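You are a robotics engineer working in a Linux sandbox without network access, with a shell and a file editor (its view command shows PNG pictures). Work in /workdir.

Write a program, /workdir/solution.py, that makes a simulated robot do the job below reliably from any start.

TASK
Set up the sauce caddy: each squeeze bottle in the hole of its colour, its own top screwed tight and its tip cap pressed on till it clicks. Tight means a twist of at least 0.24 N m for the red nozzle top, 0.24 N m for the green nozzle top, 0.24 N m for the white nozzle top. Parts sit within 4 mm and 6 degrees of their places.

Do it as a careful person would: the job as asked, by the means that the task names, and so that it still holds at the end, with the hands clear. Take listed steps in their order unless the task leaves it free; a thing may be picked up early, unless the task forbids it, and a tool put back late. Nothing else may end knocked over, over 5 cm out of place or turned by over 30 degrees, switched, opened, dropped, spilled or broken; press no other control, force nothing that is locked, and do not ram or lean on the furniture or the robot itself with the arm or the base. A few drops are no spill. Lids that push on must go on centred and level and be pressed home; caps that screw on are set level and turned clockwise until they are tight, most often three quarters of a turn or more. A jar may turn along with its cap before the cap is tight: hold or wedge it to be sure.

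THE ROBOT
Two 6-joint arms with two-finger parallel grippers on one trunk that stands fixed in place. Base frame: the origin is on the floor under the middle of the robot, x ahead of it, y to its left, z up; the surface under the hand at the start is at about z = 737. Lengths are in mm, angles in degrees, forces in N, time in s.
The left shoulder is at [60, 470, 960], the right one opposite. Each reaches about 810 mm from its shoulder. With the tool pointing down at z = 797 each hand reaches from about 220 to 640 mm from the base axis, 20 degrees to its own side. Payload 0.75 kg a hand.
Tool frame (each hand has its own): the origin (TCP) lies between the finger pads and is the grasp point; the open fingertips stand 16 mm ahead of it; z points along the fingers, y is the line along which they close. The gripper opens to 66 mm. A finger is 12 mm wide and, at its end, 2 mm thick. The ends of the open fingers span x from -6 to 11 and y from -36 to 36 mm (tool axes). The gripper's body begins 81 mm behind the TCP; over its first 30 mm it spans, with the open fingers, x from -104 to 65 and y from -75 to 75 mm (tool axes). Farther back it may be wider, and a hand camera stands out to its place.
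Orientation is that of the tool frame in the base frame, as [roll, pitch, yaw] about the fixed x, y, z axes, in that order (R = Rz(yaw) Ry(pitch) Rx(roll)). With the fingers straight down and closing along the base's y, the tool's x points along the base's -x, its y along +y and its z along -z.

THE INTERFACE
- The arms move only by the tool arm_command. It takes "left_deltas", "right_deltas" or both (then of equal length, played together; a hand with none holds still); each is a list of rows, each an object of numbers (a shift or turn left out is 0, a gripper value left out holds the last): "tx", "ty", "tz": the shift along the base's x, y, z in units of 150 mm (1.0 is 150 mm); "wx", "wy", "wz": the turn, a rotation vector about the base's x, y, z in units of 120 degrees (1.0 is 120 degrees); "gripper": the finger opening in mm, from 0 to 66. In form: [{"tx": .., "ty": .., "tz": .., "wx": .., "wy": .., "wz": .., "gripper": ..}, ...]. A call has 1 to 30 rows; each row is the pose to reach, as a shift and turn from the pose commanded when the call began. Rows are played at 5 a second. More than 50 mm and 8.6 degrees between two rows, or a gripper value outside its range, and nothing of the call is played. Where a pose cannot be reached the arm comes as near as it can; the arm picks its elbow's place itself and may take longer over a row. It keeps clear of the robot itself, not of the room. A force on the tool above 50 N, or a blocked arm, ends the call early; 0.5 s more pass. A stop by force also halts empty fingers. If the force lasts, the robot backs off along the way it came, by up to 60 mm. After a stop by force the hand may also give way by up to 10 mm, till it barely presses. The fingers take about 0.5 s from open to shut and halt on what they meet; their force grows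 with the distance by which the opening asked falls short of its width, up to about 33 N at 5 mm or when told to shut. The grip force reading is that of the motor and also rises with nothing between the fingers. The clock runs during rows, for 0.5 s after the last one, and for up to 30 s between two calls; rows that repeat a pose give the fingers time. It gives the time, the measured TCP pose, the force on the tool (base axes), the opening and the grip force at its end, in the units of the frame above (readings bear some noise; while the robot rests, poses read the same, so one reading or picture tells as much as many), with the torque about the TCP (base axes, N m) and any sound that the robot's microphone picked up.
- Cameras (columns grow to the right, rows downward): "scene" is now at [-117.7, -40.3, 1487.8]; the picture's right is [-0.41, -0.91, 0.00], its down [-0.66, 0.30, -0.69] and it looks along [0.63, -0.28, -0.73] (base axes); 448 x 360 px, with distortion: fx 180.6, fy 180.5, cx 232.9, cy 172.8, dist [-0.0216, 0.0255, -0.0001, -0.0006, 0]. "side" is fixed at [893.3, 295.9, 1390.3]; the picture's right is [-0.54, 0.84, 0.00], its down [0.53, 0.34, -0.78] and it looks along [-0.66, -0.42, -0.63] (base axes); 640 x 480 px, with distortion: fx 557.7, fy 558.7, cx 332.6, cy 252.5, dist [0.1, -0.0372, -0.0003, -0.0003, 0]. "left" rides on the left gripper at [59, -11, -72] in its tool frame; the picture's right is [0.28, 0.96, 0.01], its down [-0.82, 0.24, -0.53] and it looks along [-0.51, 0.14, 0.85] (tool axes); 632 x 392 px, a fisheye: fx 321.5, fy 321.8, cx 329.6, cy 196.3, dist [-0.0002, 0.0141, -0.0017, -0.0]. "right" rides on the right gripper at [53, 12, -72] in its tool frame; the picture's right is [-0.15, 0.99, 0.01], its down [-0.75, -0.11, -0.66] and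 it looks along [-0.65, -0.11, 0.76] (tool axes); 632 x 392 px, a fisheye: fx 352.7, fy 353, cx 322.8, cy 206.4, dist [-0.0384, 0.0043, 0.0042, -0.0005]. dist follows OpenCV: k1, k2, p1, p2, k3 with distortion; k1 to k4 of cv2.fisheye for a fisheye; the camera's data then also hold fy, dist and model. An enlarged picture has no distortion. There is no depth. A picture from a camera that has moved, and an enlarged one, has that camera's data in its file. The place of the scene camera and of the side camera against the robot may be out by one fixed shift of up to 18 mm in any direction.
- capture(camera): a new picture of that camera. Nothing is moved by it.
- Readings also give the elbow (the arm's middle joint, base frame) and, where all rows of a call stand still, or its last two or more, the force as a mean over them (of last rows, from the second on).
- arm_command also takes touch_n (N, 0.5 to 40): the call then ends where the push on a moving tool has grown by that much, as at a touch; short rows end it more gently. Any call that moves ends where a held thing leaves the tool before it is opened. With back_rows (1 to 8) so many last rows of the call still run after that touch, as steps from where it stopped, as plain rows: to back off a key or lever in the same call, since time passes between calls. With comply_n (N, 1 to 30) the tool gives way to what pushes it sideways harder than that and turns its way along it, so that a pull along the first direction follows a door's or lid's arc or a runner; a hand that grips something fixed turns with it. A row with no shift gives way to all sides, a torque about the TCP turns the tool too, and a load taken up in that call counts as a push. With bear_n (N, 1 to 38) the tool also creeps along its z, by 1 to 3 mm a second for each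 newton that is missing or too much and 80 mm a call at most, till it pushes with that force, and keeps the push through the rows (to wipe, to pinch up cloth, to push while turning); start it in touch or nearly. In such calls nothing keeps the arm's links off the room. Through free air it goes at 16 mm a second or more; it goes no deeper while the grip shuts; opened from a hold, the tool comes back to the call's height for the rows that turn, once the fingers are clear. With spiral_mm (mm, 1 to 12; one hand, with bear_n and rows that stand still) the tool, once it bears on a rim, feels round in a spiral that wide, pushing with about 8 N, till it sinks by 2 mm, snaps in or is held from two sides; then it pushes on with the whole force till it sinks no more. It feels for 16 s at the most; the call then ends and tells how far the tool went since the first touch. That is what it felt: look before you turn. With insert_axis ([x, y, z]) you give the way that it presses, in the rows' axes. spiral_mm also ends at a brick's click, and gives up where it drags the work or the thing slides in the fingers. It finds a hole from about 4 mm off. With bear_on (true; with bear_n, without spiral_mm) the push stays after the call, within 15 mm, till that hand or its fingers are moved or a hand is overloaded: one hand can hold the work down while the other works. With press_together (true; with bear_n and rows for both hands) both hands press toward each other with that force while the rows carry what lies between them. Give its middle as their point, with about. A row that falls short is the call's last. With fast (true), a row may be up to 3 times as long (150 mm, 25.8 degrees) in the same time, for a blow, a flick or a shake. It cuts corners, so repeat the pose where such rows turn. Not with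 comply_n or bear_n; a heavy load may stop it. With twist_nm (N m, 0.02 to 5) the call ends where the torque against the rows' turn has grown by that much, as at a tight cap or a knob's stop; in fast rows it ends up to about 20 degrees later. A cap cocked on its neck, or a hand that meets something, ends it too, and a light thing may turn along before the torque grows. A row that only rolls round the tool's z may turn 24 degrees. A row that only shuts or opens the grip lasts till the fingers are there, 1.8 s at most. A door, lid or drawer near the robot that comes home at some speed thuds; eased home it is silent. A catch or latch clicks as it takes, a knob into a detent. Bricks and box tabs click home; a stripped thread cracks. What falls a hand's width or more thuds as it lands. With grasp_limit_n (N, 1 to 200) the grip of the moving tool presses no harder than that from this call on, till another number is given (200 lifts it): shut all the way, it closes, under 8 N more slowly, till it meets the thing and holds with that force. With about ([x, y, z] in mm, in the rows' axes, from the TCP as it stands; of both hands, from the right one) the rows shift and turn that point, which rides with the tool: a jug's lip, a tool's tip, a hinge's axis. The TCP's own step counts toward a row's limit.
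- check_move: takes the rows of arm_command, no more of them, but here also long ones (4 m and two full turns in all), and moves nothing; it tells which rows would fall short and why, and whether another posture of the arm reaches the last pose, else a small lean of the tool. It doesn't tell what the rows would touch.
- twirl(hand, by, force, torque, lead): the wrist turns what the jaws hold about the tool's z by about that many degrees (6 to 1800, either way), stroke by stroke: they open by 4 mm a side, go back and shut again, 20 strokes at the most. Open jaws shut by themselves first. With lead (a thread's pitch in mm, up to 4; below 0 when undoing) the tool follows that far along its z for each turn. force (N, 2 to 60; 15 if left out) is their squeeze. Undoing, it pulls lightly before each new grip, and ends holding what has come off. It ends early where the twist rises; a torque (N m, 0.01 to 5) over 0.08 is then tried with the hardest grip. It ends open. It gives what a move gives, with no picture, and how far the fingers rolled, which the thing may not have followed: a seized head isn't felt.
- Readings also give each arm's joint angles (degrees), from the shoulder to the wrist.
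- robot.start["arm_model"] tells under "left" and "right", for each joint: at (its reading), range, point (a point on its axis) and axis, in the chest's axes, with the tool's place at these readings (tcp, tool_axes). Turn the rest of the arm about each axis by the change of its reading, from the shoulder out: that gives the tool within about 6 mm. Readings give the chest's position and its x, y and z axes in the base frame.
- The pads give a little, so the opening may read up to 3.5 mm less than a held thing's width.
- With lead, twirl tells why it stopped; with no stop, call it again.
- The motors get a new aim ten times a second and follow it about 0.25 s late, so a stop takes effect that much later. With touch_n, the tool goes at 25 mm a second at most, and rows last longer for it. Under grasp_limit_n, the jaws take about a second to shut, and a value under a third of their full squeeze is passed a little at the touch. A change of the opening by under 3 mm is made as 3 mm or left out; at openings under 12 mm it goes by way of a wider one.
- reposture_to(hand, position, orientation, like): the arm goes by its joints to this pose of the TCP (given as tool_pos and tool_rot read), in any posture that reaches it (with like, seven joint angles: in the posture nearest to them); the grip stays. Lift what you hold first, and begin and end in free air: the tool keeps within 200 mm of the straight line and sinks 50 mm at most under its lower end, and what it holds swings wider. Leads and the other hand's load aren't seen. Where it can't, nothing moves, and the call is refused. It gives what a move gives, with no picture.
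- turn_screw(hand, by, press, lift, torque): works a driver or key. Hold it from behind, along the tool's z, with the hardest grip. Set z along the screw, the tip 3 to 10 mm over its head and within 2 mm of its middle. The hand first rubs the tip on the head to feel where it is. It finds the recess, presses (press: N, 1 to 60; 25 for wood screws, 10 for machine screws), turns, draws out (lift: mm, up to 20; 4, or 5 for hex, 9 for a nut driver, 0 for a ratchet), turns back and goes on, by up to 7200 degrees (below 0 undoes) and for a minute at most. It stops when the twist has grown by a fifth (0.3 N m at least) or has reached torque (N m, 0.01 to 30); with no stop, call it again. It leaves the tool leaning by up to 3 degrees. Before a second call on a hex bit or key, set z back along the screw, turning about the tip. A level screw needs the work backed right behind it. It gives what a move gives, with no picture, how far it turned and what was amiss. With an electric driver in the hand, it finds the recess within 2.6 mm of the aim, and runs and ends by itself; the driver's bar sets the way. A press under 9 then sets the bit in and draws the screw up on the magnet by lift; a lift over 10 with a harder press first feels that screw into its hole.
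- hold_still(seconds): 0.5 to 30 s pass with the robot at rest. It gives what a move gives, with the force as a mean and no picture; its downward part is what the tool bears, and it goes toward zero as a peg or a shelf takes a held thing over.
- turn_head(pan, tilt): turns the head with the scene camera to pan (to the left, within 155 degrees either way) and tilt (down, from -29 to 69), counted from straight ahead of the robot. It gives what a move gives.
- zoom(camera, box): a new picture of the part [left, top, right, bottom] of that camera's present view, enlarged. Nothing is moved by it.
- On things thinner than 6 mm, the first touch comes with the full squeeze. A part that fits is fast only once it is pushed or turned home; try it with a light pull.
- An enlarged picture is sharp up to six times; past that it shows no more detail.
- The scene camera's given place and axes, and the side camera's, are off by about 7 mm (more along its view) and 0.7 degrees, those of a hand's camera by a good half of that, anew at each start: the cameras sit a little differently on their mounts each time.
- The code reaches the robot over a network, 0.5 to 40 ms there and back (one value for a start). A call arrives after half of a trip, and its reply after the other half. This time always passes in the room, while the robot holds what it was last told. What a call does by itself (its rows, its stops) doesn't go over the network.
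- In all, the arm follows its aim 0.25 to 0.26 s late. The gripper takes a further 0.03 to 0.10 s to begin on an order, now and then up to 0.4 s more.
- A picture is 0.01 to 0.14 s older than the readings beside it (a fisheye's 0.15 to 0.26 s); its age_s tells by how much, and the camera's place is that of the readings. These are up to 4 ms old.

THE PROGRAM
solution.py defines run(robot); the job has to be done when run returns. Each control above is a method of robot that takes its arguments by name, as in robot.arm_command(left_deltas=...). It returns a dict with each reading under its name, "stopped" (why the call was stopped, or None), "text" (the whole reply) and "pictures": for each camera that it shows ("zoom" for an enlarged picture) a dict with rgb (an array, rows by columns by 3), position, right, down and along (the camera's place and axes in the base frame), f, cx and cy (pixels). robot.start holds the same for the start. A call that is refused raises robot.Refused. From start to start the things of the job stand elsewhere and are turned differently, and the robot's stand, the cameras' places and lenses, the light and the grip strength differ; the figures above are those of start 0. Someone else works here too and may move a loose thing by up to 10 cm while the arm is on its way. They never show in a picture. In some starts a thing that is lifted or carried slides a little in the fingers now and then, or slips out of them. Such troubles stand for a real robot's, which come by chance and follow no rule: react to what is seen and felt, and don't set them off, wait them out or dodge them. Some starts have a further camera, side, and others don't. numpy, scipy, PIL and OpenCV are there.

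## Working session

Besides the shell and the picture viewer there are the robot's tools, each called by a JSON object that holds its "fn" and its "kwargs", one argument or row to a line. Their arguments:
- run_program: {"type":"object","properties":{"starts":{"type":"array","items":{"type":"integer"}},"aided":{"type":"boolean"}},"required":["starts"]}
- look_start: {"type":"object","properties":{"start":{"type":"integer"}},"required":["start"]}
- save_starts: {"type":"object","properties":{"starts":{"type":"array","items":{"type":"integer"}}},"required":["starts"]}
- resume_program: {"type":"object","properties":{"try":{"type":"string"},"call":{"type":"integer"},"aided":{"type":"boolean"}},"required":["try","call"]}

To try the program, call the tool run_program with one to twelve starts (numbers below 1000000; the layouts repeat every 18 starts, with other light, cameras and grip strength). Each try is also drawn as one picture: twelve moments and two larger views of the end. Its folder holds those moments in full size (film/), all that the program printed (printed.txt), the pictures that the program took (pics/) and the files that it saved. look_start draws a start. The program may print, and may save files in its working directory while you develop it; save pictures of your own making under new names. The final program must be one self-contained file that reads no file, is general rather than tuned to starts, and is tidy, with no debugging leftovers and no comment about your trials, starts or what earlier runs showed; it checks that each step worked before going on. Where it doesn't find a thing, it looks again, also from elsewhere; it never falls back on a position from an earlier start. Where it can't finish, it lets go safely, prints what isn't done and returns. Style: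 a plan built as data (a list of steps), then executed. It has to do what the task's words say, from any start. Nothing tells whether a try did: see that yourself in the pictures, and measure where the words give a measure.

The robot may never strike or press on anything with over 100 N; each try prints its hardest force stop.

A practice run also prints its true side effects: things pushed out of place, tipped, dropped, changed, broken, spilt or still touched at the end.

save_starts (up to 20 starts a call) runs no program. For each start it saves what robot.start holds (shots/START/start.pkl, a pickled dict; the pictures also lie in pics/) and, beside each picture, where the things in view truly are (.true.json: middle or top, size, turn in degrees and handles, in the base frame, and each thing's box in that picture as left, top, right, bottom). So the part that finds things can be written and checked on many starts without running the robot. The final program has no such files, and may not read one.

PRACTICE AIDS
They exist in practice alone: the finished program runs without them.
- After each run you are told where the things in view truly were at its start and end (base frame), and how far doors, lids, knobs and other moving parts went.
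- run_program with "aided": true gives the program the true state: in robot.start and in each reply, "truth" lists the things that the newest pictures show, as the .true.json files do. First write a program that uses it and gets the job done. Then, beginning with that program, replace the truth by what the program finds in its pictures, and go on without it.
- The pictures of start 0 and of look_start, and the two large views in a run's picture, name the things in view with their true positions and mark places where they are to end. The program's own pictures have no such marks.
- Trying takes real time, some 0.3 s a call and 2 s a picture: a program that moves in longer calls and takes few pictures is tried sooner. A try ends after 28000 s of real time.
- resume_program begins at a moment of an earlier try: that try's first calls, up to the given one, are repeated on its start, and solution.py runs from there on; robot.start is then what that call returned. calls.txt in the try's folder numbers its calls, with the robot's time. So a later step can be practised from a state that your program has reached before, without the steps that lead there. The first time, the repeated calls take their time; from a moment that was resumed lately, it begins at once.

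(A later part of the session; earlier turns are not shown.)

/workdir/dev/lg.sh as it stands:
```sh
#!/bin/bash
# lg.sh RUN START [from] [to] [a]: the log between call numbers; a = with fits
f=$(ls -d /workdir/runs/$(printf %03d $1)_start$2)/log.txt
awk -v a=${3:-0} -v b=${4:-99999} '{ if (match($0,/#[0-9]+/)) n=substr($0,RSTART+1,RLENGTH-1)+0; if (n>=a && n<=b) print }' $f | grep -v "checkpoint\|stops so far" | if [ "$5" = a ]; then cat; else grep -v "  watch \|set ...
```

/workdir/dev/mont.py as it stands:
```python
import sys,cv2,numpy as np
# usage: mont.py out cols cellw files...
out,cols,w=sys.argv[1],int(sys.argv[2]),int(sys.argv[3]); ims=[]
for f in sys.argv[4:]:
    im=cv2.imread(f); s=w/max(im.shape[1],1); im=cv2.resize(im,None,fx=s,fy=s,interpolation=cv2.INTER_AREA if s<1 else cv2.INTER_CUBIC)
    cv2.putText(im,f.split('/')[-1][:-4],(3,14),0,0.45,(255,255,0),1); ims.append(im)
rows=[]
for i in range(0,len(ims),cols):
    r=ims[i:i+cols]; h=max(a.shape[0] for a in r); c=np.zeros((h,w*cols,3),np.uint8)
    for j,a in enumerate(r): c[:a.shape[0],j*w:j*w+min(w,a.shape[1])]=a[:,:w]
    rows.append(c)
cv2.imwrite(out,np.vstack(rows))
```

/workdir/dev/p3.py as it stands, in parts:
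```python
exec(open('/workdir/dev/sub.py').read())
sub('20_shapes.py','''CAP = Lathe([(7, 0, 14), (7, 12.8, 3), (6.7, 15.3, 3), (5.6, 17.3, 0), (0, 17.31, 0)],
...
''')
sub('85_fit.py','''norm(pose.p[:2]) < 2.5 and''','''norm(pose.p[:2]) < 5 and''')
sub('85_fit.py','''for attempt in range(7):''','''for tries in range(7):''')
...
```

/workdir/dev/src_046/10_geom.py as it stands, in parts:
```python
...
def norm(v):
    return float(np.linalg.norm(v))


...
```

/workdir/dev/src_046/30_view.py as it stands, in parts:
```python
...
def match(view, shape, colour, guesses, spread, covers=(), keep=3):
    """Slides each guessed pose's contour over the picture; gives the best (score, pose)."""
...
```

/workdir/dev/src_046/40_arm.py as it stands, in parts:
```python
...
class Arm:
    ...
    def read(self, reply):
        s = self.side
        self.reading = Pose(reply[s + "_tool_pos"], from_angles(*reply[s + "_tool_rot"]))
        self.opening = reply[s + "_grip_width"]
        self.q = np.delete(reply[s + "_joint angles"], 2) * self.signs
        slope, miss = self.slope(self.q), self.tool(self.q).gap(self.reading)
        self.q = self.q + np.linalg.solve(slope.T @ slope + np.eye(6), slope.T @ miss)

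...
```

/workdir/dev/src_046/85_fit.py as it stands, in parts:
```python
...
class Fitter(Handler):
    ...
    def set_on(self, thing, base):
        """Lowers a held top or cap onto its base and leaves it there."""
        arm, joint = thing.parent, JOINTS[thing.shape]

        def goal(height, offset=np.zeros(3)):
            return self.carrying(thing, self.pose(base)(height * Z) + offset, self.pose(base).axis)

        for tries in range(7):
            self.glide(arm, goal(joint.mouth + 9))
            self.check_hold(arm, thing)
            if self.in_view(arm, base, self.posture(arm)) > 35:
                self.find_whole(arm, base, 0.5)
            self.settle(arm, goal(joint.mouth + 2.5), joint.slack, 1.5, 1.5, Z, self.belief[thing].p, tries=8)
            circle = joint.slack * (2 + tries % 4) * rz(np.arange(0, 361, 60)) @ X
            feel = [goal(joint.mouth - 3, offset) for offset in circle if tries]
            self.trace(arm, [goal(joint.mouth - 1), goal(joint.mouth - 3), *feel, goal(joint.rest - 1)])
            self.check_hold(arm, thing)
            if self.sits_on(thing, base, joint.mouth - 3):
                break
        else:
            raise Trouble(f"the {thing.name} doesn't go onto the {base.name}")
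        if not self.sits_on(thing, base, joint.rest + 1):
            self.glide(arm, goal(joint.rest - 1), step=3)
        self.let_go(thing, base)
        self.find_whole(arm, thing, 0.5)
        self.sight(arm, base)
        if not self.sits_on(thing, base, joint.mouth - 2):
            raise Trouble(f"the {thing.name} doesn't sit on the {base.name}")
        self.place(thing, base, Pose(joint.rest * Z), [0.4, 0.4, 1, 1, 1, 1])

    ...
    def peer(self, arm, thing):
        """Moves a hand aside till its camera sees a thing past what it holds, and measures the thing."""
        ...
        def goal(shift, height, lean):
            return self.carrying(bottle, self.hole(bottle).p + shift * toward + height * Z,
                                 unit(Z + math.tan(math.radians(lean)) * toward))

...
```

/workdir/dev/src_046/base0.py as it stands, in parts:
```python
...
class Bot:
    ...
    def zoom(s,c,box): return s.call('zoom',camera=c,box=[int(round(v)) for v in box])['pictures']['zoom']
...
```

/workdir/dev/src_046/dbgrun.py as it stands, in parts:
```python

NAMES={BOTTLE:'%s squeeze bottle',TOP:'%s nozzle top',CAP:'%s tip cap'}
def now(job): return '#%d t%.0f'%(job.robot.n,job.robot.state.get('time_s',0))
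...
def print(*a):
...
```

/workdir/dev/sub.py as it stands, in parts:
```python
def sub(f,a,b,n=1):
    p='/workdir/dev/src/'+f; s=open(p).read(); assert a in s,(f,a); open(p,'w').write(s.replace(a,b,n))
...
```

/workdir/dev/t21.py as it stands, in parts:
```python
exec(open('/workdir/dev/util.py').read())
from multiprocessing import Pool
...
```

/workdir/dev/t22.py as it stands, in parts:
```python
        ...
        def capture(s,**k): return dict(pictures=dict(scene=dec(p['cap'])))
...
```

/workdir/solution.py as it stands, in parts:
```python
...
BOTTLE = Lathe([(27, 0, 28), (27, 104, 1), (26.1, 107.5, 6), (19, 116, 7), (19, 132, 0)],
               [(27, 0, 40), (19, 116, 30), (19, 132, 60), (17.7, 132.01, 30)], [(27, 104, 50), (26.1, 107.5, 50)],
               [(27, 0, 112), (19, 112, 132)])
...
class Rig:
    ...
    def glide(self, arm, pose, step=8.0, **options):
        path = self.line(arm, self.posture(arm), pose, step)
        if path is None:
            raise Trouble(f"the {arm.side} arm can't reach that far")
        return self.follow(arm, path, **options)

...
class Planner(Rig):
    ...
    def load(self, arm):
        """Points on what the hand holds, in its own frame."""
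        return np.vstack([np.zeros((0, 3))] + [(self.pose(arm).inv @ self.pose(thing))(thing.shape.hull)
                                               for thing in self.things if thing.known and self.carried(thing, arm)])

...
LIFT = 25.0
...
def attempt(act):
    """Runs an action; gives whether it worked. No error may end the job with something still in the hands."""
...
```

```bash
cd /workdir && cp dev/solution_046.py solution.py; grep -n turn_head runs/046_start98/calls.txt | cut -d: -f2 | tr '\n' ';'; echo; python3 - <<'E'
L=[l.split() for l in open('runs/046_start98/calls.txt')]
t=[0]+[float(l[1]) for l in L]; d=[round(b-a,1) for a,b in zip(t,t[1:])]
h=[i for i,l in enumerate(L) if l[3]=='turn_head']
i=h[-2]
print(' '.join(f"{k+1}:{L[k][3][:3]}{d[k]}" for k in range(i-62,i+1)))
E
W=150 dev/lg.sh 47 94 255 385 | head -50
```

```text
3 9.8 s turn_head;55 107.8 s turn_head;393 582.1 s turn_head;419 614.7 s turn_head;946 1383.3 s turn_head;1296 1885.9 s turn_head;
884:rep1.2 885:arm6.1 886:zoo0.0 887:zoo0.4 888:zoo0.1 889:zoo0.0 890:zoo0.5 891:arm1.9 892:arm1.2 893:arm1.5 894:arm1.5 895:arm1.0 896:arm0.9 897:arm0.9 898:arm1.0 899:arm0.9 900:arm0.9 901:arm1.0 902:arm0.9 903:arm0.9 904:arm0.9 905:arm1.0 906:arm1.1 907:arm1.7 908:arm2.0 909:zoo0.0 910:zoo0.5 911:arm5.2 912:zoo0.0 913:zoo0.5 914:zoo0.1 915:arm1.4 916:cap0.0 917:arm2.5 918:cap0.0 919:arm4.1 920:arm6.2 921:rep1.2 922:arm4.3 923:zoo0.0 924:zoo0.1 925:zoo0.4 926:cap0.3 927:arm2.8 928:arm1.2 929:arm1.1 930:arm1.5 931:arm1.2 932:arm1.1 933:arm1.5 934:arm1.6 935:arm0.9 936:arm1.6 937:arm1.5 938:cap0.1 939:arm3.2 940:arm1.1 941:arm1.9 942:arm4.8 943:zoo0.0 944:zoo0.5 945:zoo0.2 946:tur1.2
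 #255 t497 take -> width 18.4
 #257 t498 check_hold -> green cap slid 4.7 mid [1.2 -1. 12. ] ax [0. -1. -0.02] w18.4
 #262 t503 check_hold -> green cap slid 2.9 mid [1.5 -0.8 11.7] ax [-0.01 -1. 0.01] w18.4
 #265 t509 let_go green cap at [103.9 -296.2 5. ] lean 90.5 q[22. 42. 86. -10. 45. 56.]
 #269 t512 take green bottle left c15 q[-64. -2. 142. 32. 38. -99.] tilt 20
 #284 t541 take -> width 51.8
 #286 t543 check_hold -> green bottle slid 3.6 mid [12. 0.6 29.4] ax [-0.34 -0.01 -0.94] w51.8
 #292 t557 check_hold -> green bottle slid 1.3 mid [12.4 0.2 29.3] ax [-0.34 -0.01 -0.94] w51.8
 #294 t561 let_go green bottle at [-94.6 -92.6 -0.8] lean 0.4 q[-63. 53. 49. 1. 57. -15.]
== #298 t565 hold the green bottle
 #298 t565 take green bottle left c0 q[-55. 54. 94. 30. -57. -16.] tilt 86
 #311 t586 take -> width 51.1
 #312 t586 check_hold -> green bottle slid 2.1 mid [10.2 -0.2 5.1] ax [-1. -0. -0.08] w51.1
== #312 t586 set the green top on
 #312 t586 take green top right c29 q[36. 30. 109. 0. 42. 46.] tilt 0
 #322 t603 take -> width 44.1
 #324 t604 check_hold -> green top slid 1.2 mid [0.5 0. -6.3] ax [-0. 0.01 -1. ] w44.1
 #329 t609 check_hold -> green top slid 0.3 mid [0.5 0.1 -6.4] ax [-0. 0.01 -1. ] w44.1
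 #331 t612 check_hold -> green top slid 0.1 mid [0.5 0.1 -6.5] ax [-0. 0.01 -1. ] w44.1
 #336 t620 trace short by [-1.1 -1.7 -6.7 -0.7 0.5 0. ] F [-0.4, 1.8, 15.6] 
 #337 t620 check_hold -> green top slid 1.1 mid [0.3 0.2 -6.6] ax [-0.02 0.01 -1. ] w44.1
 #337 t620 sits_on -> False green top [0.4 1.5 131.5] lean 0.3 (<129.0)
 #339 t622 check_hold -> green top slid 0.1 mid [0.3 0.2 -6.6] ax [-0.02 0.01 -1. ] w44.1
 #343 t630 trace short by [-0.4 0.3 -6.8 -0.3 0.5 0.1] F [1.9, 1.9, 13.6] 
 #344 t630 check_hold -> green top slid 0.7 mid [0.4 0. -6.5] ax [-0.01 0.01 -1. ] w44.1
 #344 t630 sits_on -> False green top [-0.5 -0.7 131.3] lean 1.2 (<129.0)
 #346 t632 check_hold -> green top slid 0.2 mid [0.4 0.1 -6.5] ax [-0.01 0.01 -1. ] w44.1
 #348 t637 trace short by [-5. -1.3 -7.3 -0.6 0.7 -0. ] F [8.5, 9.6, 2.0] 
 #349 t637 check_hold -> green top slid 0.7 mid [0.3 0.1 -6.6] ax [-0.02 0.01 -1. ] w44.0
 #349 t637 sits_on -> False green top [4.8 2.2 131.7] lean 0.4 (<129.0)
 #351 t639 check_hold -> green top slid 0.1 mid [0.3 0.1 -6.6] ax [-0.02 0.01 -1. ] w44.0
 #357 t650 trace short by [-1.1 1.1 -6.6 -0.5 0.7 0. ] F [7.1, 10.2, 4.3] 
 #358 t650 check_hold -> green top slid 0.3 mid [0.3 0. -6.5] ax [-0.02 0.01 -1. ] w44.0
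 #358 t650 sits_on -> False green top [0.7 -1.2 131.1] lean 1.4 (<129.0)
 #360 t652 check_hold -> green top slid 0.3 mid [0.3 0.1 -6.6] ax [-0.02 0.01 -1. ] w44.0
 #364 t660 trace short by [-0.9 -0.1 -6.2 -0.1 0.5 0.2] F [3.1, 1.9, 16.7] 
 #365 t660 check_hold -> green top slid 1.7 mid [0.7 0.2 -6.8] ax [0.01 0.02 -1. ] w44.0
 #365 t660 sits_on -> False green top [0.2 -0.4 131. ] lean 2.3 (<129.0)
 #367 t662 check_hold -> green top slid 0.3 mid [0.7 0.2 -6.8] ax [0.01 0.02 -1. ] w44.0
 #371 t669 trace short by [-1.1 0.1 -5.9 -0.2 0.4 -0. ] F [4.3, 1.6, 14.9] 
 #372 t669 check_hold -> green top slid 2.0 mid [0.8 -0.3 -7.4] ax [0. -0.01 -1. ] w43.9
 #372 t669 sits_on -> False green top [0.2 -0.3 130.8] lean 1.5 (<129.0)
 #374 t671 check_hold -> green top slid 0.5 mid [0.8 -0.2 -7.4] ax [0.01 -0.01 -1. ] w43.9
 #380 t682 trace short by [-2.8 -1.1 -6.8 -1. 0.6 0. ] F [9.0, 11.0, 2.6] 
 #381 t682 check_hold -> green top slid 0.4 mid [0.8 -0.2 -7.5] ax [0. -0.01 -1. ] w43.9
 #381 t682 sits_on -> False green top [3.2 2.1 132.3] lean 0.7 (<129.0)
== #381 t682 trouble: the green top doesn't go onto the green bottle
 #382 t682 check_hold -> green top slid 0.1 mid [0.8 -0.2 -7.5] ax [0. -0.01 -1. ] w43.9
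```

```bash
cd /workdir && cmp solution.py dev/solution_046.py && echo final-in-place; ls runs/046_start98/pics | grep -E "_(scene|left)\.png" | tr '\n' ' ' | cut -c1-1500; echo; python3 -c "
import json;print({k:v for k,v in json.load(open('runs/046_start98/pics/000_left.json')).items() if k in ('time_s','age_s','call')}, list(json.load(open('runs/046_start98/pics/000_left.json'))))"; W=130 dev/lg.sh 47 94 400 1400 | grep -E "sits_on -> (False|True) [a-z]+ top|take [a-z]+ top|== .*top on" | grep -v "<123\|<126.5" | cut -c1-100
```

```text
final-in-place
000_left.png 000_scene.png 005_scene.png 019_left.png 066_scene.png 1002_scene.png 1015_left.png 1021_left.png 1027_left.png 1031_left.png 1034_left.png 1035_left.png 1040_left.png 1043_left.png 1045_left.png 1046_left.png 1069_left.png 1077_left.png 1081_left.png 1086_left.png 1088_left.png 1095_left.png 1104_left.png 1305_left.png 1308_left.png 1357_scene.png 235_left.png 240_left.png 244_left.png 247_left.png 259_left.png 266_left.png 433_scene.png 446_left.png 448_left.png 460_scene.png 485_left.png 491_left.png 584_left.png 586_left.png 596_left.png 606_left.png 611_left.png 614_left.png 615_left.png 618_left.png 619_left.png 622_left.png 625_left.png 628_left.png 629_left.png 712_left.png 717_left.png 723_left.png 725_left.png 736_left.png 744_left.png 970_left.png 972_left.png 980_left.png 993_left.png 

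{'age_s': 0.179} ['position', 'right', 'down', 'along', 'f', 'cx', 'cy', 'fy', 'dist', 'model', 'age_s']
== #435 t754 set the green top on
 #435 t754 take green top right c36 q[35. 52. 67. 23. 61. 84.] tilt 20
 #462 t788 sits_on -> False green top [-1.1 -1.1 130.1] lean 3.6 (<129.0)
 #469 t798 sits_on -> False green top [-2.2 0.7 131. ] lean 0.5 (<129.0)
 #475 t806 sits_on -> False green top [-0.2 -0. 131. ] lean 1.2 (<129.0)
 #480 t813 sits_on -> False green top [-3. 1.2 131.4] lean 0.6 (<129.0)
 #487 t822 sits_on -> False green top [-0.3 -0.9 130.7] lean 1.7 (<129.0)
 #497 t836 sits_on -> False green top [-0.2 0. 130.9] lean 1.2 (<129.0)
 #507 t851 sits_on -> False green top [0. 0.8 131.4] lean 0.5 (<129.0)
== #596 t976 set the red top on
 #596 t976 take red top right c29 q[20. 36. 97. 0. 47. 79.] tilt 0
 #620 t1010 sits_on -> True red top [-0.2 -0.1 124.9] lean 0.1 (<129.0)
 #625 t1015 sits_on -> True red top [-0. 0.5 125.4] lean 0.3 (<130.0)
== #923 t1430 set the white top on
 #923 t1430 take white top right c36 q[39. 60. 51. -18. 57. 57.] tilt 20
 #953 t1472 sits_on -> True white top [-0.1 0. 125.8] lean 0.3 (<129.0)
 #958 t1476 sits_on -> True white top [-0.2 0.2 125.9] lean 0.4 (<130.0)
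== #1202 t1805 set the green top on
 #1202 t1805 take green top right c30 q[42. 48. 73. -0. 59. 82.] tilt 0
 #1234 t1853 sits_on -> False green top [0.9 -0.5 131. ] lean 0.3 (<129.0)
 #1238 t1858 sits_on -> False green top [0.8 -1.7 130.8] lean 0.4 (<129.0)
 #1248 t1873 sits_on -> True green top [1.3 0.1 127.5] lean 0.7 (<129.0)
 #1254 t1878 sits_on -> True green top [0. -0.1 124.6] lean 0.2 (<130.0)
```

```bash
cd /workdir && cat > dev/t23.py <<'E'
"""t23.py RUN START colour from to : true offset of a top from its bottle"""
import sys; exec(open('/workdir/dev/util.py').read())
L=load(sys.argv[1],sys.argv[2],False); c=sys.argv[3]
for i,(n,kw,r) in enumerate(L):
    if not int(sys.argv[4])<=i<=int(sys.argv[5]): continue
    T={t['name']:t for t in r.get('truth') or []}
    a,b=T.get(c+' nozzle top'),T.get(c+' squeeze bottle')
    if a and b and n in('capture','zoom') and 'centre' in a and 'centre' in b:
        print(i,n,np.round(np.subtract(a['centre'],b['centre']),1),'tilt',a.get('tilt'),b.get('tilt'),b['centre'])
E
timeout 100 python3 dev/t23.py 47 94 green 328 382; dev/lg.sh 47 94 329 337 a | cut -c1-130; python3 dev/mont.py /tmp/m.png 3 500 $(dev/lg.sh 47 94 331 358 a | grep -o "^ v[0-9]*" | sed -n '1p;2p;3p;6p;12p' | sed 's# v#runs/047_start94/v#; s#$#.jpg#') runs/046_start98/pics/993_left.png
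```

```text
328 zoom [ -1.   3. 119.] tilt 1 0 [352.0, -93.0, 810.0]
329 zoom [ -1.   3. 119.] tilt 1 0 [352.0, -93.0, 810.0]
331 zoom [-2.  1. 96.] tilt 1 0 [352.0, -93.0, 810.0]
337 zoom [-2.  2. 90.] tilt 0 0 [353.0, -92.0, 809.0]
339 zoom [-3.  1. 94.] tilt 1 0 [353.0, -93.0, 809.0]
344 zoom [-4.  0. 90.] tilt 1 0 [354.0, -92.0, 809.0]
346 zoom [-3.  0. 92.] tilt 1 0 [353.0, -92.0, 809.0]
349 zoom [ 2.  2. 89.] tilt 1 0 [353.0, -92.0, 810.0]
351 zoom [-4.  1. 95.] tilt 1 0 [353.0, -93.0, 810.0]
358 zoom [-3. -1. 90.] tilt 2 0 [354.0, -92.0, 809.0]
360 zoom [-2.  0. 90.] tilt 1 0 [353.0, -92.0, 809.0]
365 zoom [-3.  1. 89.] tilt 2 0 [354.0, -92.0, 810.0]
367 zoom [-3.  1. 91.] tilt 1 0 [354.0, -92.0, 809.0]
368 zoom [-2.  1. 91.] tilt 1 0 [353.0, -92.0, 809.0]
372 zoom [ 0. -1. 88.] tilt 2 0 [354.0, -92.0, 810.0]
374 zoom [ 0.  0. 87.] tilt 0 0 [353.0, -93.0, 811.0]
381 zoom [ 3.  1. 90.] tilt 1 1 [353.0, -93.0, 810.0]
382 zoom [ 3.  1. 90.] tilt 1 1 [353.0, -93.0, 810.0]
 v080 #329 right green top ok 0.66 n174 s0.2 moved [-0. 0. 0.1 -0. 0.2 0. ] d83 0.5s
 err [-4.9 0.7 1.8] tilt 1/0.5
 #329 t609 check_hold -> green top slid 0.3 mid [0.5 0.1 -6.4] ax [-0. 0.01 -1. ] w44.1
 v081 #331 right green top ok 0.64 n174 s0.1 moved [-0. 0. 0. 0.1 -0. -3.3] d83 0.5s
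 err [-5.4 0.9 1.9] tilt 1/0.6
 #331 t612 check_hold -> green top slid 0.1 mid [0.5 0.1 -6.5] ax [-0. 0.01 -1. ] w44.1
 settle right (0.8, 1.5, 1.5) [0.1 0.2 -4.3] -> [0.1 0.1 0.4 0.5 -0.2 -0.1] in 4 miss 0.5
 #336 t620 trace short by [-1.1 -1.7 -6.7 -0.7 0.5 0. ] F [-0.4, 1.8, 15.6] 
 v082 #337 right green top ok 0.63 n173 s0.5 moved [0.1 0.1 0.1 -0.4 0.8 2.9] d83 0.5s
 err [-4.9 0.8 1.5] tilt 0/0.2
 #337 t620 check_hold -> green top slid 1.1 mid [0.3 0.2 -6.6] ax [-0.02 0.01 -1. ] w44.1
 #337 t620 sits_on -> False green top [0.4 1.5 131.5] lean 0.3 (<129.0)
```

View /tmp/m.png

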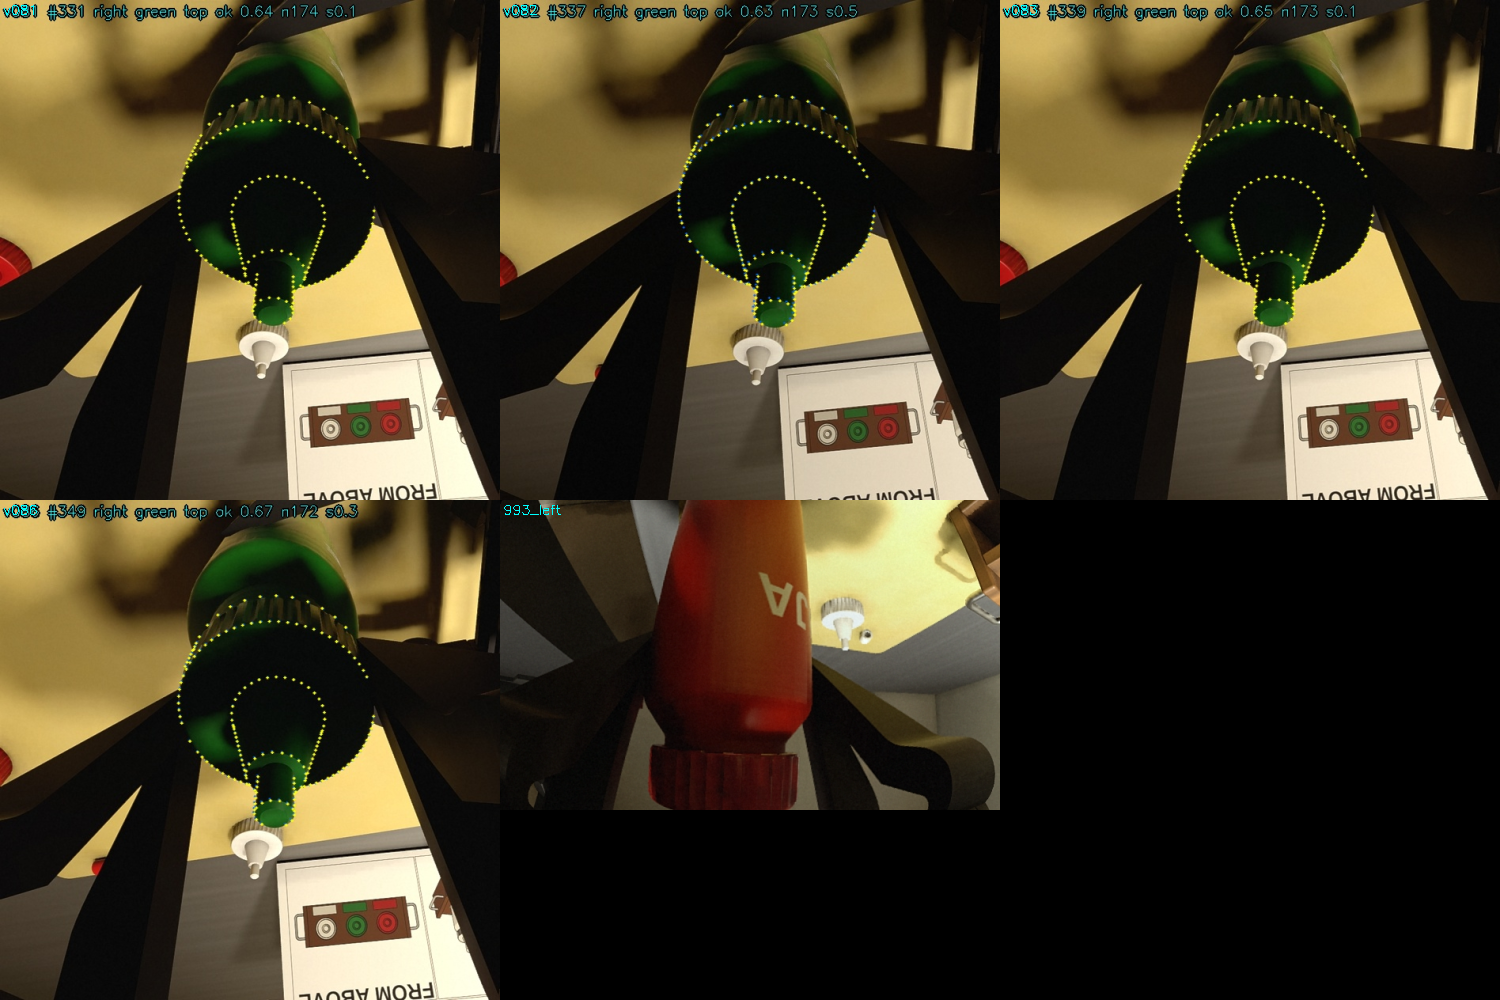

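```bash
cd /workdir && cat > dev/t24.py <<'E'
"""t24.py RUN.. : per 'set top on': was the bottle seen by the worker, tries"""
import sys,glob,re,collections
C=collections.defaultdict(list)
for run in sys.argv[1:]:
  for d in sorted(glob.glob(f'/workdir/runs/{int(run):03d}_start*')):
    try: txt=open(d+'/log.txt').read()
    except OSError: continue
    for blk in txt.split('\n== '):
        m=re.match(r'.*set the (\w+) (top|cap) on',blk.split('\n')[0])
        if not m: continue
        c,k=m.groups(); base='bottle' if k=='top' else 'top'
        pre=blk.split('let_go')[0]
        n=len(re.findall(r'sits_on -> \w+ \w+ \w+ .*\(<(?:129|44)\.0\)',pre))
        if not n: continue
        seen=len(re.findall(rf'(?:left|right) {c} {base} ok',pre.split('sits_on')[0]))
        C[k,seen>0].append(n)
for k,v in C.items(): print(k,len(v),sorted(collections.Counter(v).items()))
E
python3 dev/t24.py 41 45 47; grep -n "def in_view" -A12 dev/src/*.py | cut -d- -f3- | cut -c1-125; grep -n "def sight(" -A14 dev/src/*.py | cut -d- -f3- | cut -c1-125; ls runs/047_start94/ck_* | xargs -n1 basename | tr '\n' ' '; cat dev/src/dbgrun.py | tail -42
```

```text
('top', True) 72 [(1, 31), (2, 30), (3, 6), (4, 4), (7, 1)]
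('cap', True) 70 [(1, 58), (2, 10), (3, 2)]
('top', False) 9 [(1, 4), (2, 1), (3, 2), (7, 2)]
('cap', False) 6 [(1, 2), (2, 3), (3, 1)]
dev/src/60_rig.py:259:    def in_view(self, arm, thing, posture):
        """How many points of a thing's contour an arm's camera would see from a posture."""
        now, arm.q = arm.q, posture - self.error(arm)
        lens, frame = arm.lens, arm.lens.pose @ self.camera(arm).inv
        covers = [(shape, frame @ pose) for shape, pose in self.covers(thing, arm)]
        arm.q = now
        return lens.shows(lens.trace(thing.shape.contour(frame @ self.pose(thing), lens.eye), covers)[1], 12).sum()

    def check(self, view, thing, **options):
        """Measures a thing in a picture that is already taken."""
        return self.measure(view, self.figure(thing), thing.colour, lambda: self.pose(thing),
                            self.covers(thing, view.arm), **options)

dev/src/60_rig.py:272:    def sight(self, arm, thing, **options):
        """Takes an enlarged picture of a thing and measures it there."""
        shape = self.figure(thing)
        spread = math.sqrt(np.linalg.eigvalsh(self.doubt(arm, shape, lambda: self.pose(thing))[:3, :3])[-1])
        view = self.picture(arm, self.pose(thing)(shape.middle), 0.55 * shape.size + 2.5 * spread + 3)
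        return self.check(view, thing, **options)

    def sight_fingers(self, arm):
        """Finds how the camera truly sits on its hand."""
        view = self.picture(arm, self.pose(arm)(5 * Z), arm.opening / 2 + 16)
        return self.measure(view, Fingers(arm.opening), "dark", lambda: self.pose(arm), least=0.6)

dev/src/dbgrun.py:42:def sight(s,arm,thing,**k):
    r=_sight(s,arm,thing,**k); e=err(s,thing)
    if e: LOG('       ',e)
    return r
Rig.sight=sight
_trace=Rig.trace
def trace(s,arm,poses):
    r=_trace(s,arm,poses); t=s.held(arm)
    LOG('  '+now(s),'trace short by',s.pose(arm).gap(poses[-1]).round(1),'F',r[arm.side+'_force'],'hole '+rel(s.hole(t).inv@s
Rig.trace=trace
_roll=Rig.roll
def roll(s,arm,degrees,*a,**k):
    return _roll(s,arm,degrees,*a,**k)
Rig.roll=roll
_print=print; JOB=[]
ck_10.txt ck_1063.txt ck_1105.txt ck_1130.txt ck_1173.txt ck_1186.txt ck_1202.txt ck_1254.txt ck_1354.txt ck_1389.txt ck_1406.txt ck_1450.txt ck_214.txt ck_298.txt ck_312.txt ck_421.txt ck_435.txt ck_548.txt ck_554.txt ck_582.txt ck_596.txt ck_625.txt ck_723.txt ck_73.txt ck_787.txt ck_80.txt ck_814.txt ck_866.txt ck_880.txt ck_911.txt ck_923.txt ck_958.txt ck_99.txt Rig.sight=sight
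_trace=Rig.trace
def trace(s,arm,poses):
    r=_trace(s,arm,poses); t=s.held(arm)
    LOG('  '+now(s),'trace short by',s.pose(arm).gap(poses[-1]).round(1),'F',r[arm.side+'_force'],'hole '+rel(s.hole(t).inv@s.pose(t)) if t and t.shape is BOTTLE else ''); return r
Rig.trace=trace
_roll=Rig.roll
def roll(s,arm,degrees,*a,**k):
    return _roll(s,arm,degrees,*a,**k)
Rig.roll=roll
_print=print; JOB=[]
def print(*a):
    m=' '.join(map(str,a)); LOG('==',now(JOB[0]),m)
    if m.startswith(('trouble','not done','all three')):
        _print(now(JOB[0]),m[:150])
        if m.startswith('trouble'):
            if not isinstance(a[1],Trouble):
                import traceback; LOG(traceback.format_exc()); _print('EXC',traceback.format_exc()[-300:])
            DBG['troubles']=DBG.get('troubles',0)+1
            if DBG['troubles']>=MAX_TROUBLES: raise SystemExit
    else: dump(JOB[0])
_init=Job.__init__
def init(s,robot): _init(s,robot); JOB.append(s)
Job.__init__=init
_run=run; MAX_TROUBLES=10
def run(robot):
    try:
        if 'CK' in globals():
            job,=restore(robot); JOB.append(job); plan=make_plan(job); execute(job,plan); attempt(job.clear_hands); print('not done:',[s.title for s in plan if not s.done()])
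        else: _run(Logged(robot))
    except SystemExit: _print('gave up')
    except Exception:
        import traceback; LOG(traceback.format_exc()); _print(traceback.format_exc()[-400:])
_push=Fitter.push
def push(s,arm,*a):
    _c=s.command; p0=arm.reading; o=s.other(arm); o0=o.reading
    def c(*a,**k):
        r=_c(*a,**k); LOG('      push F',r[arm.side+'_force'],'d',p0.gap(arm.reading).round(1),'w',arm.opening,'other',o0.gap(o.reading)[:3].round(1),r[o.side+'_force']); return r
    s.command=c
    try: return _push(s,arm,*a)
    finally: del s.command
Fitter.push=push
```

```bash
cd /workdir && python3 - <<'E'
exec(open('/workdir/dev/sub.py').read())
sub('85_fit.py','''        for tries in range(7):
            self.glide(arm, goal(joint.mouth + 9))
''','''        for tries in range(7):
            if tries in (2, 5) and base.shape is BOTTLE:
                self.glide(arm, goal(joint.mouth + LIFT))
                self.peer(arm, base)
                self.glide(arm, goal(joint.mouth + LIFT), step=12)
            self.glide(arm, goal(joint.mouth + 9))
''')
E
cat > dev/e21.py <<'E'

def execute(job,plan):
    step=next(s for s in plan if not s.done()); print(step.title); attempt(step.act); raise SystemExit
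E
sed -n 312p runs/047_start94/calls.txt; dev/build.sh dbg runs/047_start94/ck_312.txt dev/e21.py
```

```text
312 586.3 s capture
2539 solution.py
```

{"fn": "resume_program", "kwargs": {
  "try": "047_start94",
  "call": 312,
  "aided": true
}}

```text
start 94: the program ran to its end; ended at 663 s after 56 calls; force stops 0; side effects: sauce green is still touched; picture: runs/048_start94/film.png
truly, at the start (base frame, mm): wooden sauce caddy middle [453.0, 301.0, 776.0], turned -72.0 degrees; red squeeze bottle middle [318.0, 264.0, 809.0], turned 78.0 degrees; green squeeze bottle middle [238.0, 263.0, 809.0], turned -121.0 degrees; white squeeze bottle middle [307.0, 153.0, 809.0], turned -131.0 degrees; red nozzle top middle [301.0, 22.0, 767.0], turned 93.0 degrees; red tip cap middle [606.0, -274.0, 750.0], turned -74.0 degrees; green nozzle top middle [385.0, -238.0, 767.0], turned -41.0 degrees; green tip cap middle [344.0, -218.0, 750.0], turned 87.0 degrees; white nozzle top middle [577.0, -127.0, 767.0], turned -153.0 degrees; white tip cap middle [305.0, -90.0, 750.0], turned -92.0 degrees; yellow drying board middle [418.0, 55.0, 738.0], turned -80.0 degrees; sauce caddy leaflet middle [708.0, 105.0, 866.0], turned -84.0 degrees
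truly, at the end (base frame, mm): wooden sauce caddy middle [453.0, 301.0, 776.0], turned -72.0 degrees; red squeeze bottle middle [318.0, 264.0, 809.0], turned 78.0 degrees; green squeeze bottle middle [352.0, -93.0, 810.0], turned 179.0 degrees; white squeeze bottle middle [263.0, 404.0, 809.0], turned -103.0 degrees; red nozzle top middle [478.0, -319.0, 767.0], turned 53.0 degrees; red tip cap middle [609.0, -274.0, 750.0], turned 8.0 degrees; green nozzle top middle [352.0, -93.0, 892.0], turned -15.0 degrees; green tip cap middle [543.0, -306.0, 750.0], turned -24.0 degrees; white nozzle top middle [577.0, -127.0, 767.0], turned -153.0 degrees; white tip cap middle [370.0, -337.0, 750.0], turned -37.0 degrees; yellow drying board middle [418.0, 55.0, 738.0], turned -80.0 degrees; sauce caddy leaflet middle [708.0, 105.0, 866.0], turned -84.0 degrees
gave up
```

```bash
cd /workdir && cp dev/solution_046.py solution.py; dev/lg.sh 48 94 0 9999 a | grep -E "sits_on|bottle (ok|FAIL)|trouble" | cut -c1-130; timeout 100 python3 dev/t23.py 48 94 green 15 60 | cut -c1-50
```

```text
 #340 t624 sits_on -> False green top [0.4 1.3 131.1] lean 0.1 (<129.0)
 #348 t636 sits_on -> False green top [0.2 -0.1 131.3] lean 0.8 (<129.0)
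 v085 #351 right green bottle ok 0.79 n130 s1.9 moved [3.5 -0.2 -1.1 0.4 -0.4 0.6] d216 0.5s
 v087 #355 right green bottle ok 0.75 n63 s1.6 moved [0.2 -0.2 -1.5 -0.1 0.8 -0.6] d175 0.4s
 #363 t658 sits_on -> True green top [-0.3 -0.6 125.7] lean 0.6 (<129.0)
 #363 t658 sits_on -> True green top [-0.3 -0.6 125.7] lean 0.6 (<126.5)
 v091 #368 right green bottle ok 0.79 n58 s2.0 moved [-0.5 -0. -0.6 0.7 0.2 -0.8] d212 0.4s
 #368 t662 sits_on -> True green top [-0.4 -0.1 126.1] lean 0.5 (<130.0)
15 zoom [ -3.   1. 116.] tilt 1 0 [352.0, -93.0, 8
16 zoom [ -3.   1. 116.] tilt 1 0 [352.0, -93.0, 8
17 zoom [ -3.   1. 116.] tilt 1 0 [352.0, -93.0, 8
19 zoom [-2.  2. 99.] tilt 1 0 [352.0, -93.0, 810.
28 zoom [-2.  2. 90.] tilt 1 0 [353.0, -92.0, 809.
30 zoom [-3.  1. 95.] tilt 0 0 [353.0, -92.0, 809.
36 zoom [-2.  1. 90.] tilt 1 0 [354.0, -92.0, 809.
39 zoom [ -2. -48. 138.] tilt 1 0 [353.0, -92.0, 8
42 zoom [ 0.  1. 99.] tilt 1 0 [353.0, -92.0, 809.
43 zoom [ 0.  1. 99.] tilt 1 0 [353.0, -92.0, 809.
51 zoom [ 0.  0. 82.] tilt 1 0 [352.0, -93.0, 810.
53 capture [ 0.  0. 82.] tilt 0 0 [352.0, -93.0, 8
55 zoom [ 0.  0. 82.] tilt 0 0 [352.0, -93.0, 810.
56 zoom [ 0.  0. 82.] tilt 0 0 [352.0, -93.0, 810.
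```

```bash
cd /workdir && cat > dev/t25.py <<'E'
"""t25.py RUN START : calls with the greatest force readings"""
import sys; exec(open('/workdir/dev/util.py').read())
L=load(sys.argv[1],sys.argv[2],False); out=[]
for i,(n,kw,r) in enumerate(L):
    for s in 'left','right':
        if n=='arm_command' and s+'_force' in r: out.append((round(norm(r[s+'_force'])),i,s,r[s+'_force'],[k for k in kw if 'deltas' in k],r['stopped']))
for o in sorted(out,key=lambda o:-o[0])[:int(sys.argv[3])]: print(*o)
E
timeout 100 python3 dev/t25.py 47 104 10; grep "^== " runs/047_start104/log.txt | cut -c4-50 | tr '\n' ';' ; echo; python3 - <<'E'
L=[l.split() for l in open('runs/046_start104/calls.txt')]
t=[0]+[float(l[1]) for l in L]; d=[round(b-a,1) for a,b in zip(t,t[1:])]
print([(k+1,t[k+1],d[k]) for k in range(len(L)) if L[k][3]=='arm_command' and d[k]<0.85])
E
```

```text
26 1196 left [21.7, -13.7, 0.8] ['left_deltas'] None
24 453 left [17.3, -16.2, -0.7] ['left_deltas'] None
23 447 left [15.8, -16.0, -1.4] ['left_deltas'] None
22 436 left [-10.5, 19.6, 1.7] ['left_deltas'] None
22 891 right [-20.2, -8.7, -0.4] ['right_deltas'] None
22 1166 right [-0.2, -2.4, 22.1] ['right_deltas'] None
22 1187 left [-13.3, 17.1, 2.8] ['left_deltas'] None
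22 1197 left [19.3, -10.0, -2.0] ['left_deltas'] None
22 1201 left [19.3, -10.9, -2.2] ['left_deltas'] None
21 110 left [-11.8, 17.8, -0.2] ['left_deltas'] None
#10 t10 learn how the arms truly stand;#63 t104 get the red parts clear of the caddy;#63 t104 get the green parts clear of the caddy;#70 t117 get the white parts clear of the caddy;#76 t126 prepare the green top and cap;#82 t134 stand the green bottle at a work place;#115 t186 hold the green bottle;#115 t186 trouble: the green bottle can't be he;#129 t201 stand the green bottle at a work plac;#129 t201 hold the green bottle;#143 t226 set the green top on;#148 t237 trouble: the green top is not where i;#183 t268 find the green parts;#189 t279 prepare the green top and cap;#196 t285 stand the green bottle at a work plac;#196 t285 hold the green bottle;#218 t322 set the green top on;#252 t366 screw the green top tight;#363 t506 set the green cap on;#398 t546 press the green cap home;#417 t568 put the green bottle into its hole;#471 t639 prepare the red top and cap;#490 t660 stand the red bottle at a work place;#602 t880 hold the red bottle;#617 t904 set the red top on;#677 t984 screw the red top tight;#787 t1120 set the red cap on;#826 t1172 press the red cap home;#853 t1208 put the red bottle into its hole;#908 t1296 stand the white bottle at a work pla;#936 t1339 hold the white bottle;#951 t1364 set the white top on;#1004 t1438 screw the white top tight;#1115 t1577 set the white cap on;#1146 t1621 press the white cap home;#1171 t1655 put the white bottle into its hole;#1212 t1726 clear the hands and look the work o;#1224 t1738 all three bottles stand in the cadd;
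[(13, 48.7, 0.7), (35, 81.0, 0.7), (66, 122.1, 0.8)]
```

```bash
cd /workdir && python3 - <<'E'
L=[l.split() for l in open('runs/046_start104/calls.txt')]
t=[0]+[float(l[1]) for l in L]; d=[round(b-a,1) for a,b in zip(t,t[1:])]
from itertools import groupby
s=[]
for k,l in enumerate(L):
    c={'arm_command':('.' if d[k]<=1.0 else ',' if d[k]<=1.2 else ' %.1f '%d[k]),'zoom':'z','capture':'c','turn_head':' HEAD ','reposture_to':'R'}.get(l[3],l[3])
    s.append(('\n[%d]'%(k+1) if k%100==0 else '')+c)
print(''.join(s).replace('  ',' '))
E
```

```text
[1] 3.8 5.1 HEAD czzzzzz 31.1 6.6 .zzzcz 6.4 zzzz 4.9 zzzz 5.5 zzz 1.8 6.6 .zzzcz 6.8 1.7 zzzz 6.1 zzzz 4.9 zzz HEAD czzzzzz 5.9 6.5 .zzzz 3.8 5.1 zzzz 3.4 3.4 zzzz 10.0 zzz 1.9 4.3 zzzc 2.9 1.6 ,. 1.6 1.5 c 8.4 
[101] 2.4 zzzc 2.5 1.6 ,.c 2.6 c 6.4 1.7 5.8 zzz HEAD czzzzzz 8.1 4.8 R 3.5 zzzc 2.2 1.5 1.6 . 1.7 c 5.4 5.0 zzzz 2.3 1.5 1.6 1.5 1.5 ,. 1.6 1.5 z 5.2 zzzzz 2.1 zz 2.0 1.6 1.5 1.6 1.5 1.3 z 2.0 zz 2.0 1.5 1.6 1.5 1.6 1.5 2.9 z 1.4 z 2.4 zz 2.0 4.2 zzzzz 2.2 1.7 1.5 1.6 1.5 
[201] 1.6 ., 1.4 ,,,,,,,,,,,,,,,. 2.3 z 1.8 1.5 1.6 . 1.7 1.3 ,,,,,,,,,,,,,,.. 2.5 z 2.0 1.6 . 1.7 1.3 ,,,,,,,,,,,,,,,,. 2.3 z 2.0 1.6 . 1.7 1.3 ,,,,,,,,,,,,,,,,,,,,. 1.8 z 2.2 2.6 
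[301] 6.6 zzzzz 1.8 z 1.6 1.5 1.6 ,,,. 1.4 1.5 z 6.8 zzzzz 1.9 zz 2.2 1.5 1.6 1.5 1.6 1.5 1.5 1.6 1.3 z,z 1.9 zz 2.1 5.6 zzzzzz 1.9 , 1.8 ..., 1.7 ,zz 4.8 zzzz,c 2.5 c 3.7 3.3 R 3.3 zzzzc 2.5 1.4 1.5 ,, 1.6 ,,., 1.5 c 3.8 .zzzzc 1.8 2.3 
[401]cc 3.3 1.9 cc 1.6 3.5 c 2.8 c 2.1 ,cc 1.6 1.4 . 1.4 ,, 3.3 c 2.0 2.5 cc 3.2 2.0 cc 1.6 , 3.5 c 3.0 .c 2.8 cc 1.3 2.3 zzzzz 7.2 zzzz 1.3 5.6 zzzzz 21.1 4.8 zzzzz 1.9 z 1.9 . 1.3 1.6 z 4.7 zzzz 2.0 ,.z 2.0 z 29.7 3.8 zzzz 6.9 6.6 zzzz 2.3 1.3 1.6 
[501] 1.5 . 1.5 1.6 z 4.9 zzzz 2.1 ,.z 2.2 z 31.1 3.8 zzzzz HEAD czzzzzz 3.2 2.0 6.7 zzz HEAD czzzzzz 6.1 5.0 zzzz 34.9 zzz 1.3 6.6 ,zzzz 2.6 1.5 1.6 . 1.5 1.6 z 7.2 zzzz 2.0 ,.z 2.3 z 8.4 zzz 1.5 5.7 zzzz 2.5 1.5 ., 1.5 c 6.3 zzz
[601]c 2.0 ,,.c 2.5 z 2.6 8.4 R 5.5 zzzzc 2.2 1.6 1.5 1.5 .,c 5.3 5.3 zzzz 2.5 1.7 1.6 1.5 1.6 . 1.7 1.5 z 5.1 zzzz 2.0 zz 2.0 1.6 1.5 1.6 1.5 1.6 1.5 1.5 z 1.5 z 2.5 zz 1.7 1.5 zzzz 2.1 1.5 1.6 1.5 1.6 . 1.7 1.3 ,,,,,,,,,,,,,,,,. 2.5 z 2.3 . 1.6 1.4 ,,
[701],,,,,,,,,,,,,,. 2.4 z 2.3 1.5 1.6 1.5 . 1.7 1.3 ,,,,,,,,,,,,,,. 2.4 z 2.2 1.5 1.6 . 1.7 1.3 ,,,,,,,,,,,,,,,,,. 1.7 z 2.2 2.1 6.5 4.2 zzzz 2.0 z 2.0 1.5 , 1.5 1.6 . 1.5 1.6 z 3.4 R 3.8 zzzz 1.8 zz 1.9 , 1.6 1.3 
[801]z 1.3 z 1.9 zz 1.5 3.7 R 4.6 zzzzz 1.9 , 1.6 ...., 1.7 ,zz 5.5 zzz 1.4 c 2.5 c 8.4 R 6.1 zzzz, 6.9 3.8 zzzzc 3.0 ,. 1.4 1.5 c 7.6 3.6 zzzc 1.7 2.5 zc 3.3 1.9 cc 1.9 1.5 1.5 3.6 c 2.7 .c 2.9 cz 8.0 zzz, 4.3 zzzc 2.8 1.5 ., 1.6 c 6.3 zz
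[901]c 2.4 1.3 .c 2.4 c 2.7 6.2 R 5.9 zzzc 2.3 ,,. 1.7 c 5.8 4.9 zzz 2.5 1.8 1.5 . 1.5 1.5 z 4.7 zzz 2.0 zz 2.0 1.5 1.5 1.6 1.5 1.6 1.5 1.5 1.6 z 1.5 z 2.5 zz 1.8 5.8 zzz 2.3 . 1.7 1.3 ,,,,,,,,,,,,,,. 2.3 z 2.0 . 1.7 1.3 ,,,,,,,,,,,,,,.
[1001] 2.3 z 1.6 . 1.8 1.3 ,,,,,,,,,,,,,, 1.5 . 2.5 z 2.0 1.6 1.5 . 1.6 1.4 ,,,,,,,,,,,,,,,,,,,. 1.8 z 2.2 2.4 7.0 2.7 zzz 1.9 z 1.9 1.6 1.5 , 1.5 1.6 . 1.3 1.6 z 7.0 zz 1.4 zz 2.0 1.5 1.5 1.4 z 1.3 z 1.9 zz 2.5 6.6 1.8 zzz 2.1 , 1.8 1.5 1.5 1.6 1.5 
[1101],..............., 1.7 ,zz 5.1 z 2.4 c 2.5 c 4.7 7.5 R 6.3 zzc 2.7 1.6 ,,. 1.7 1.5 c 4.7 zc 1.9 1.9 zc 2.7 2.0 cc 1.8 1.6 1.5 3.3 c 2.9 1.4 c 2.8 cz 1.3 1.9 6.4 z HEAD czzzzzz
```

View /workdir/runs/046_start104/film.png

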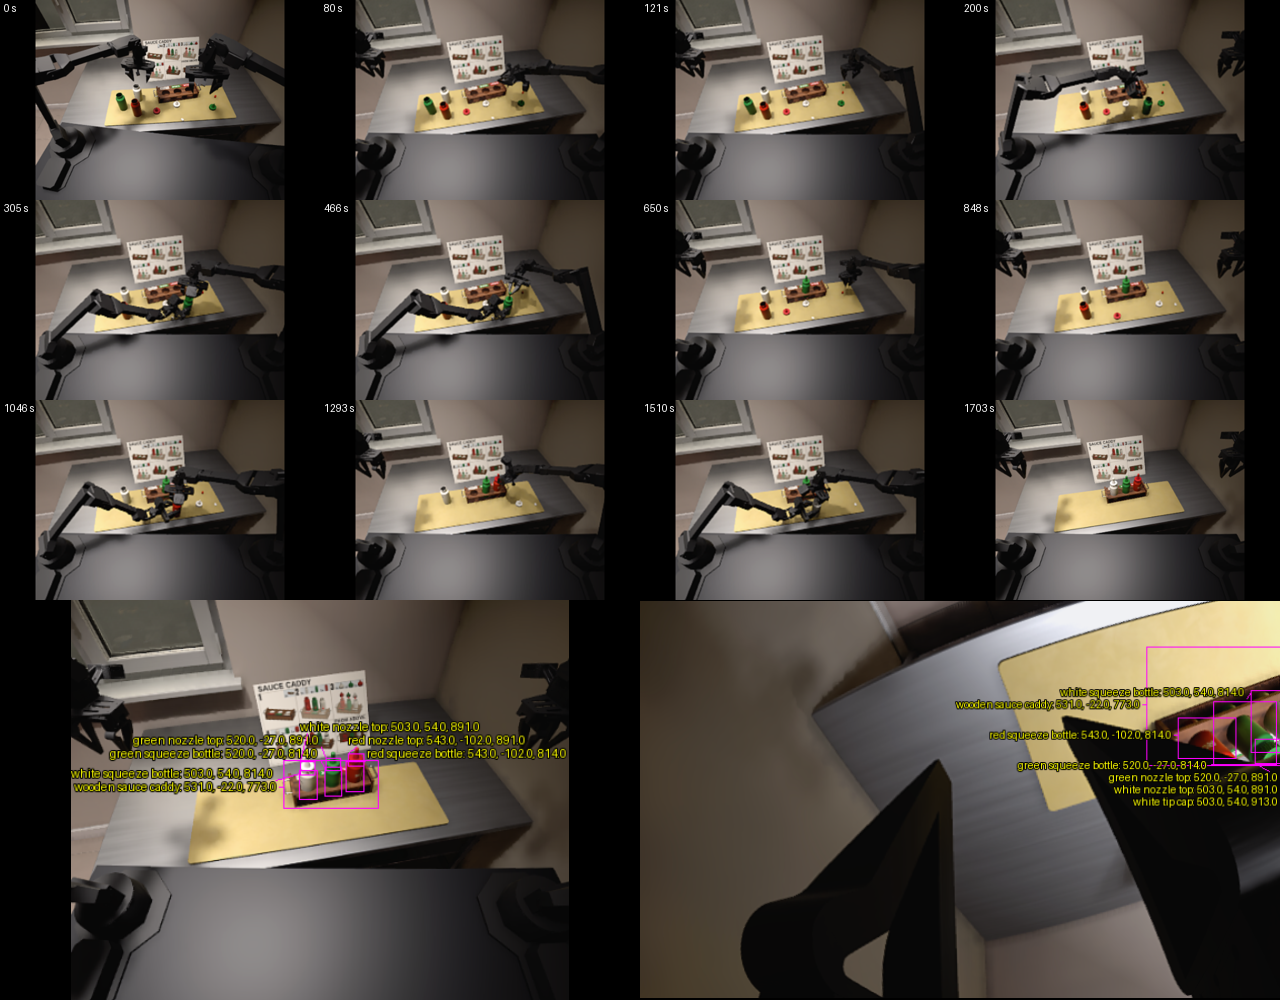

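```bash
cd /workdir && cat > solution.py <<'E'
def run(robot):
    print(robot.start["text"][:1100])
    r = robot.capture(camera="left")
    print([(t["name"], t.get("centre"), t.get("tilt"), t.get("yaw")) for t in r.get("truth", []) if "caddy" in t["name"] or "green sq" in t["name"]])
    robot.zoom(camera="scene", box=[170, 70, 290, 166])
E
```

```text
(no output)
```

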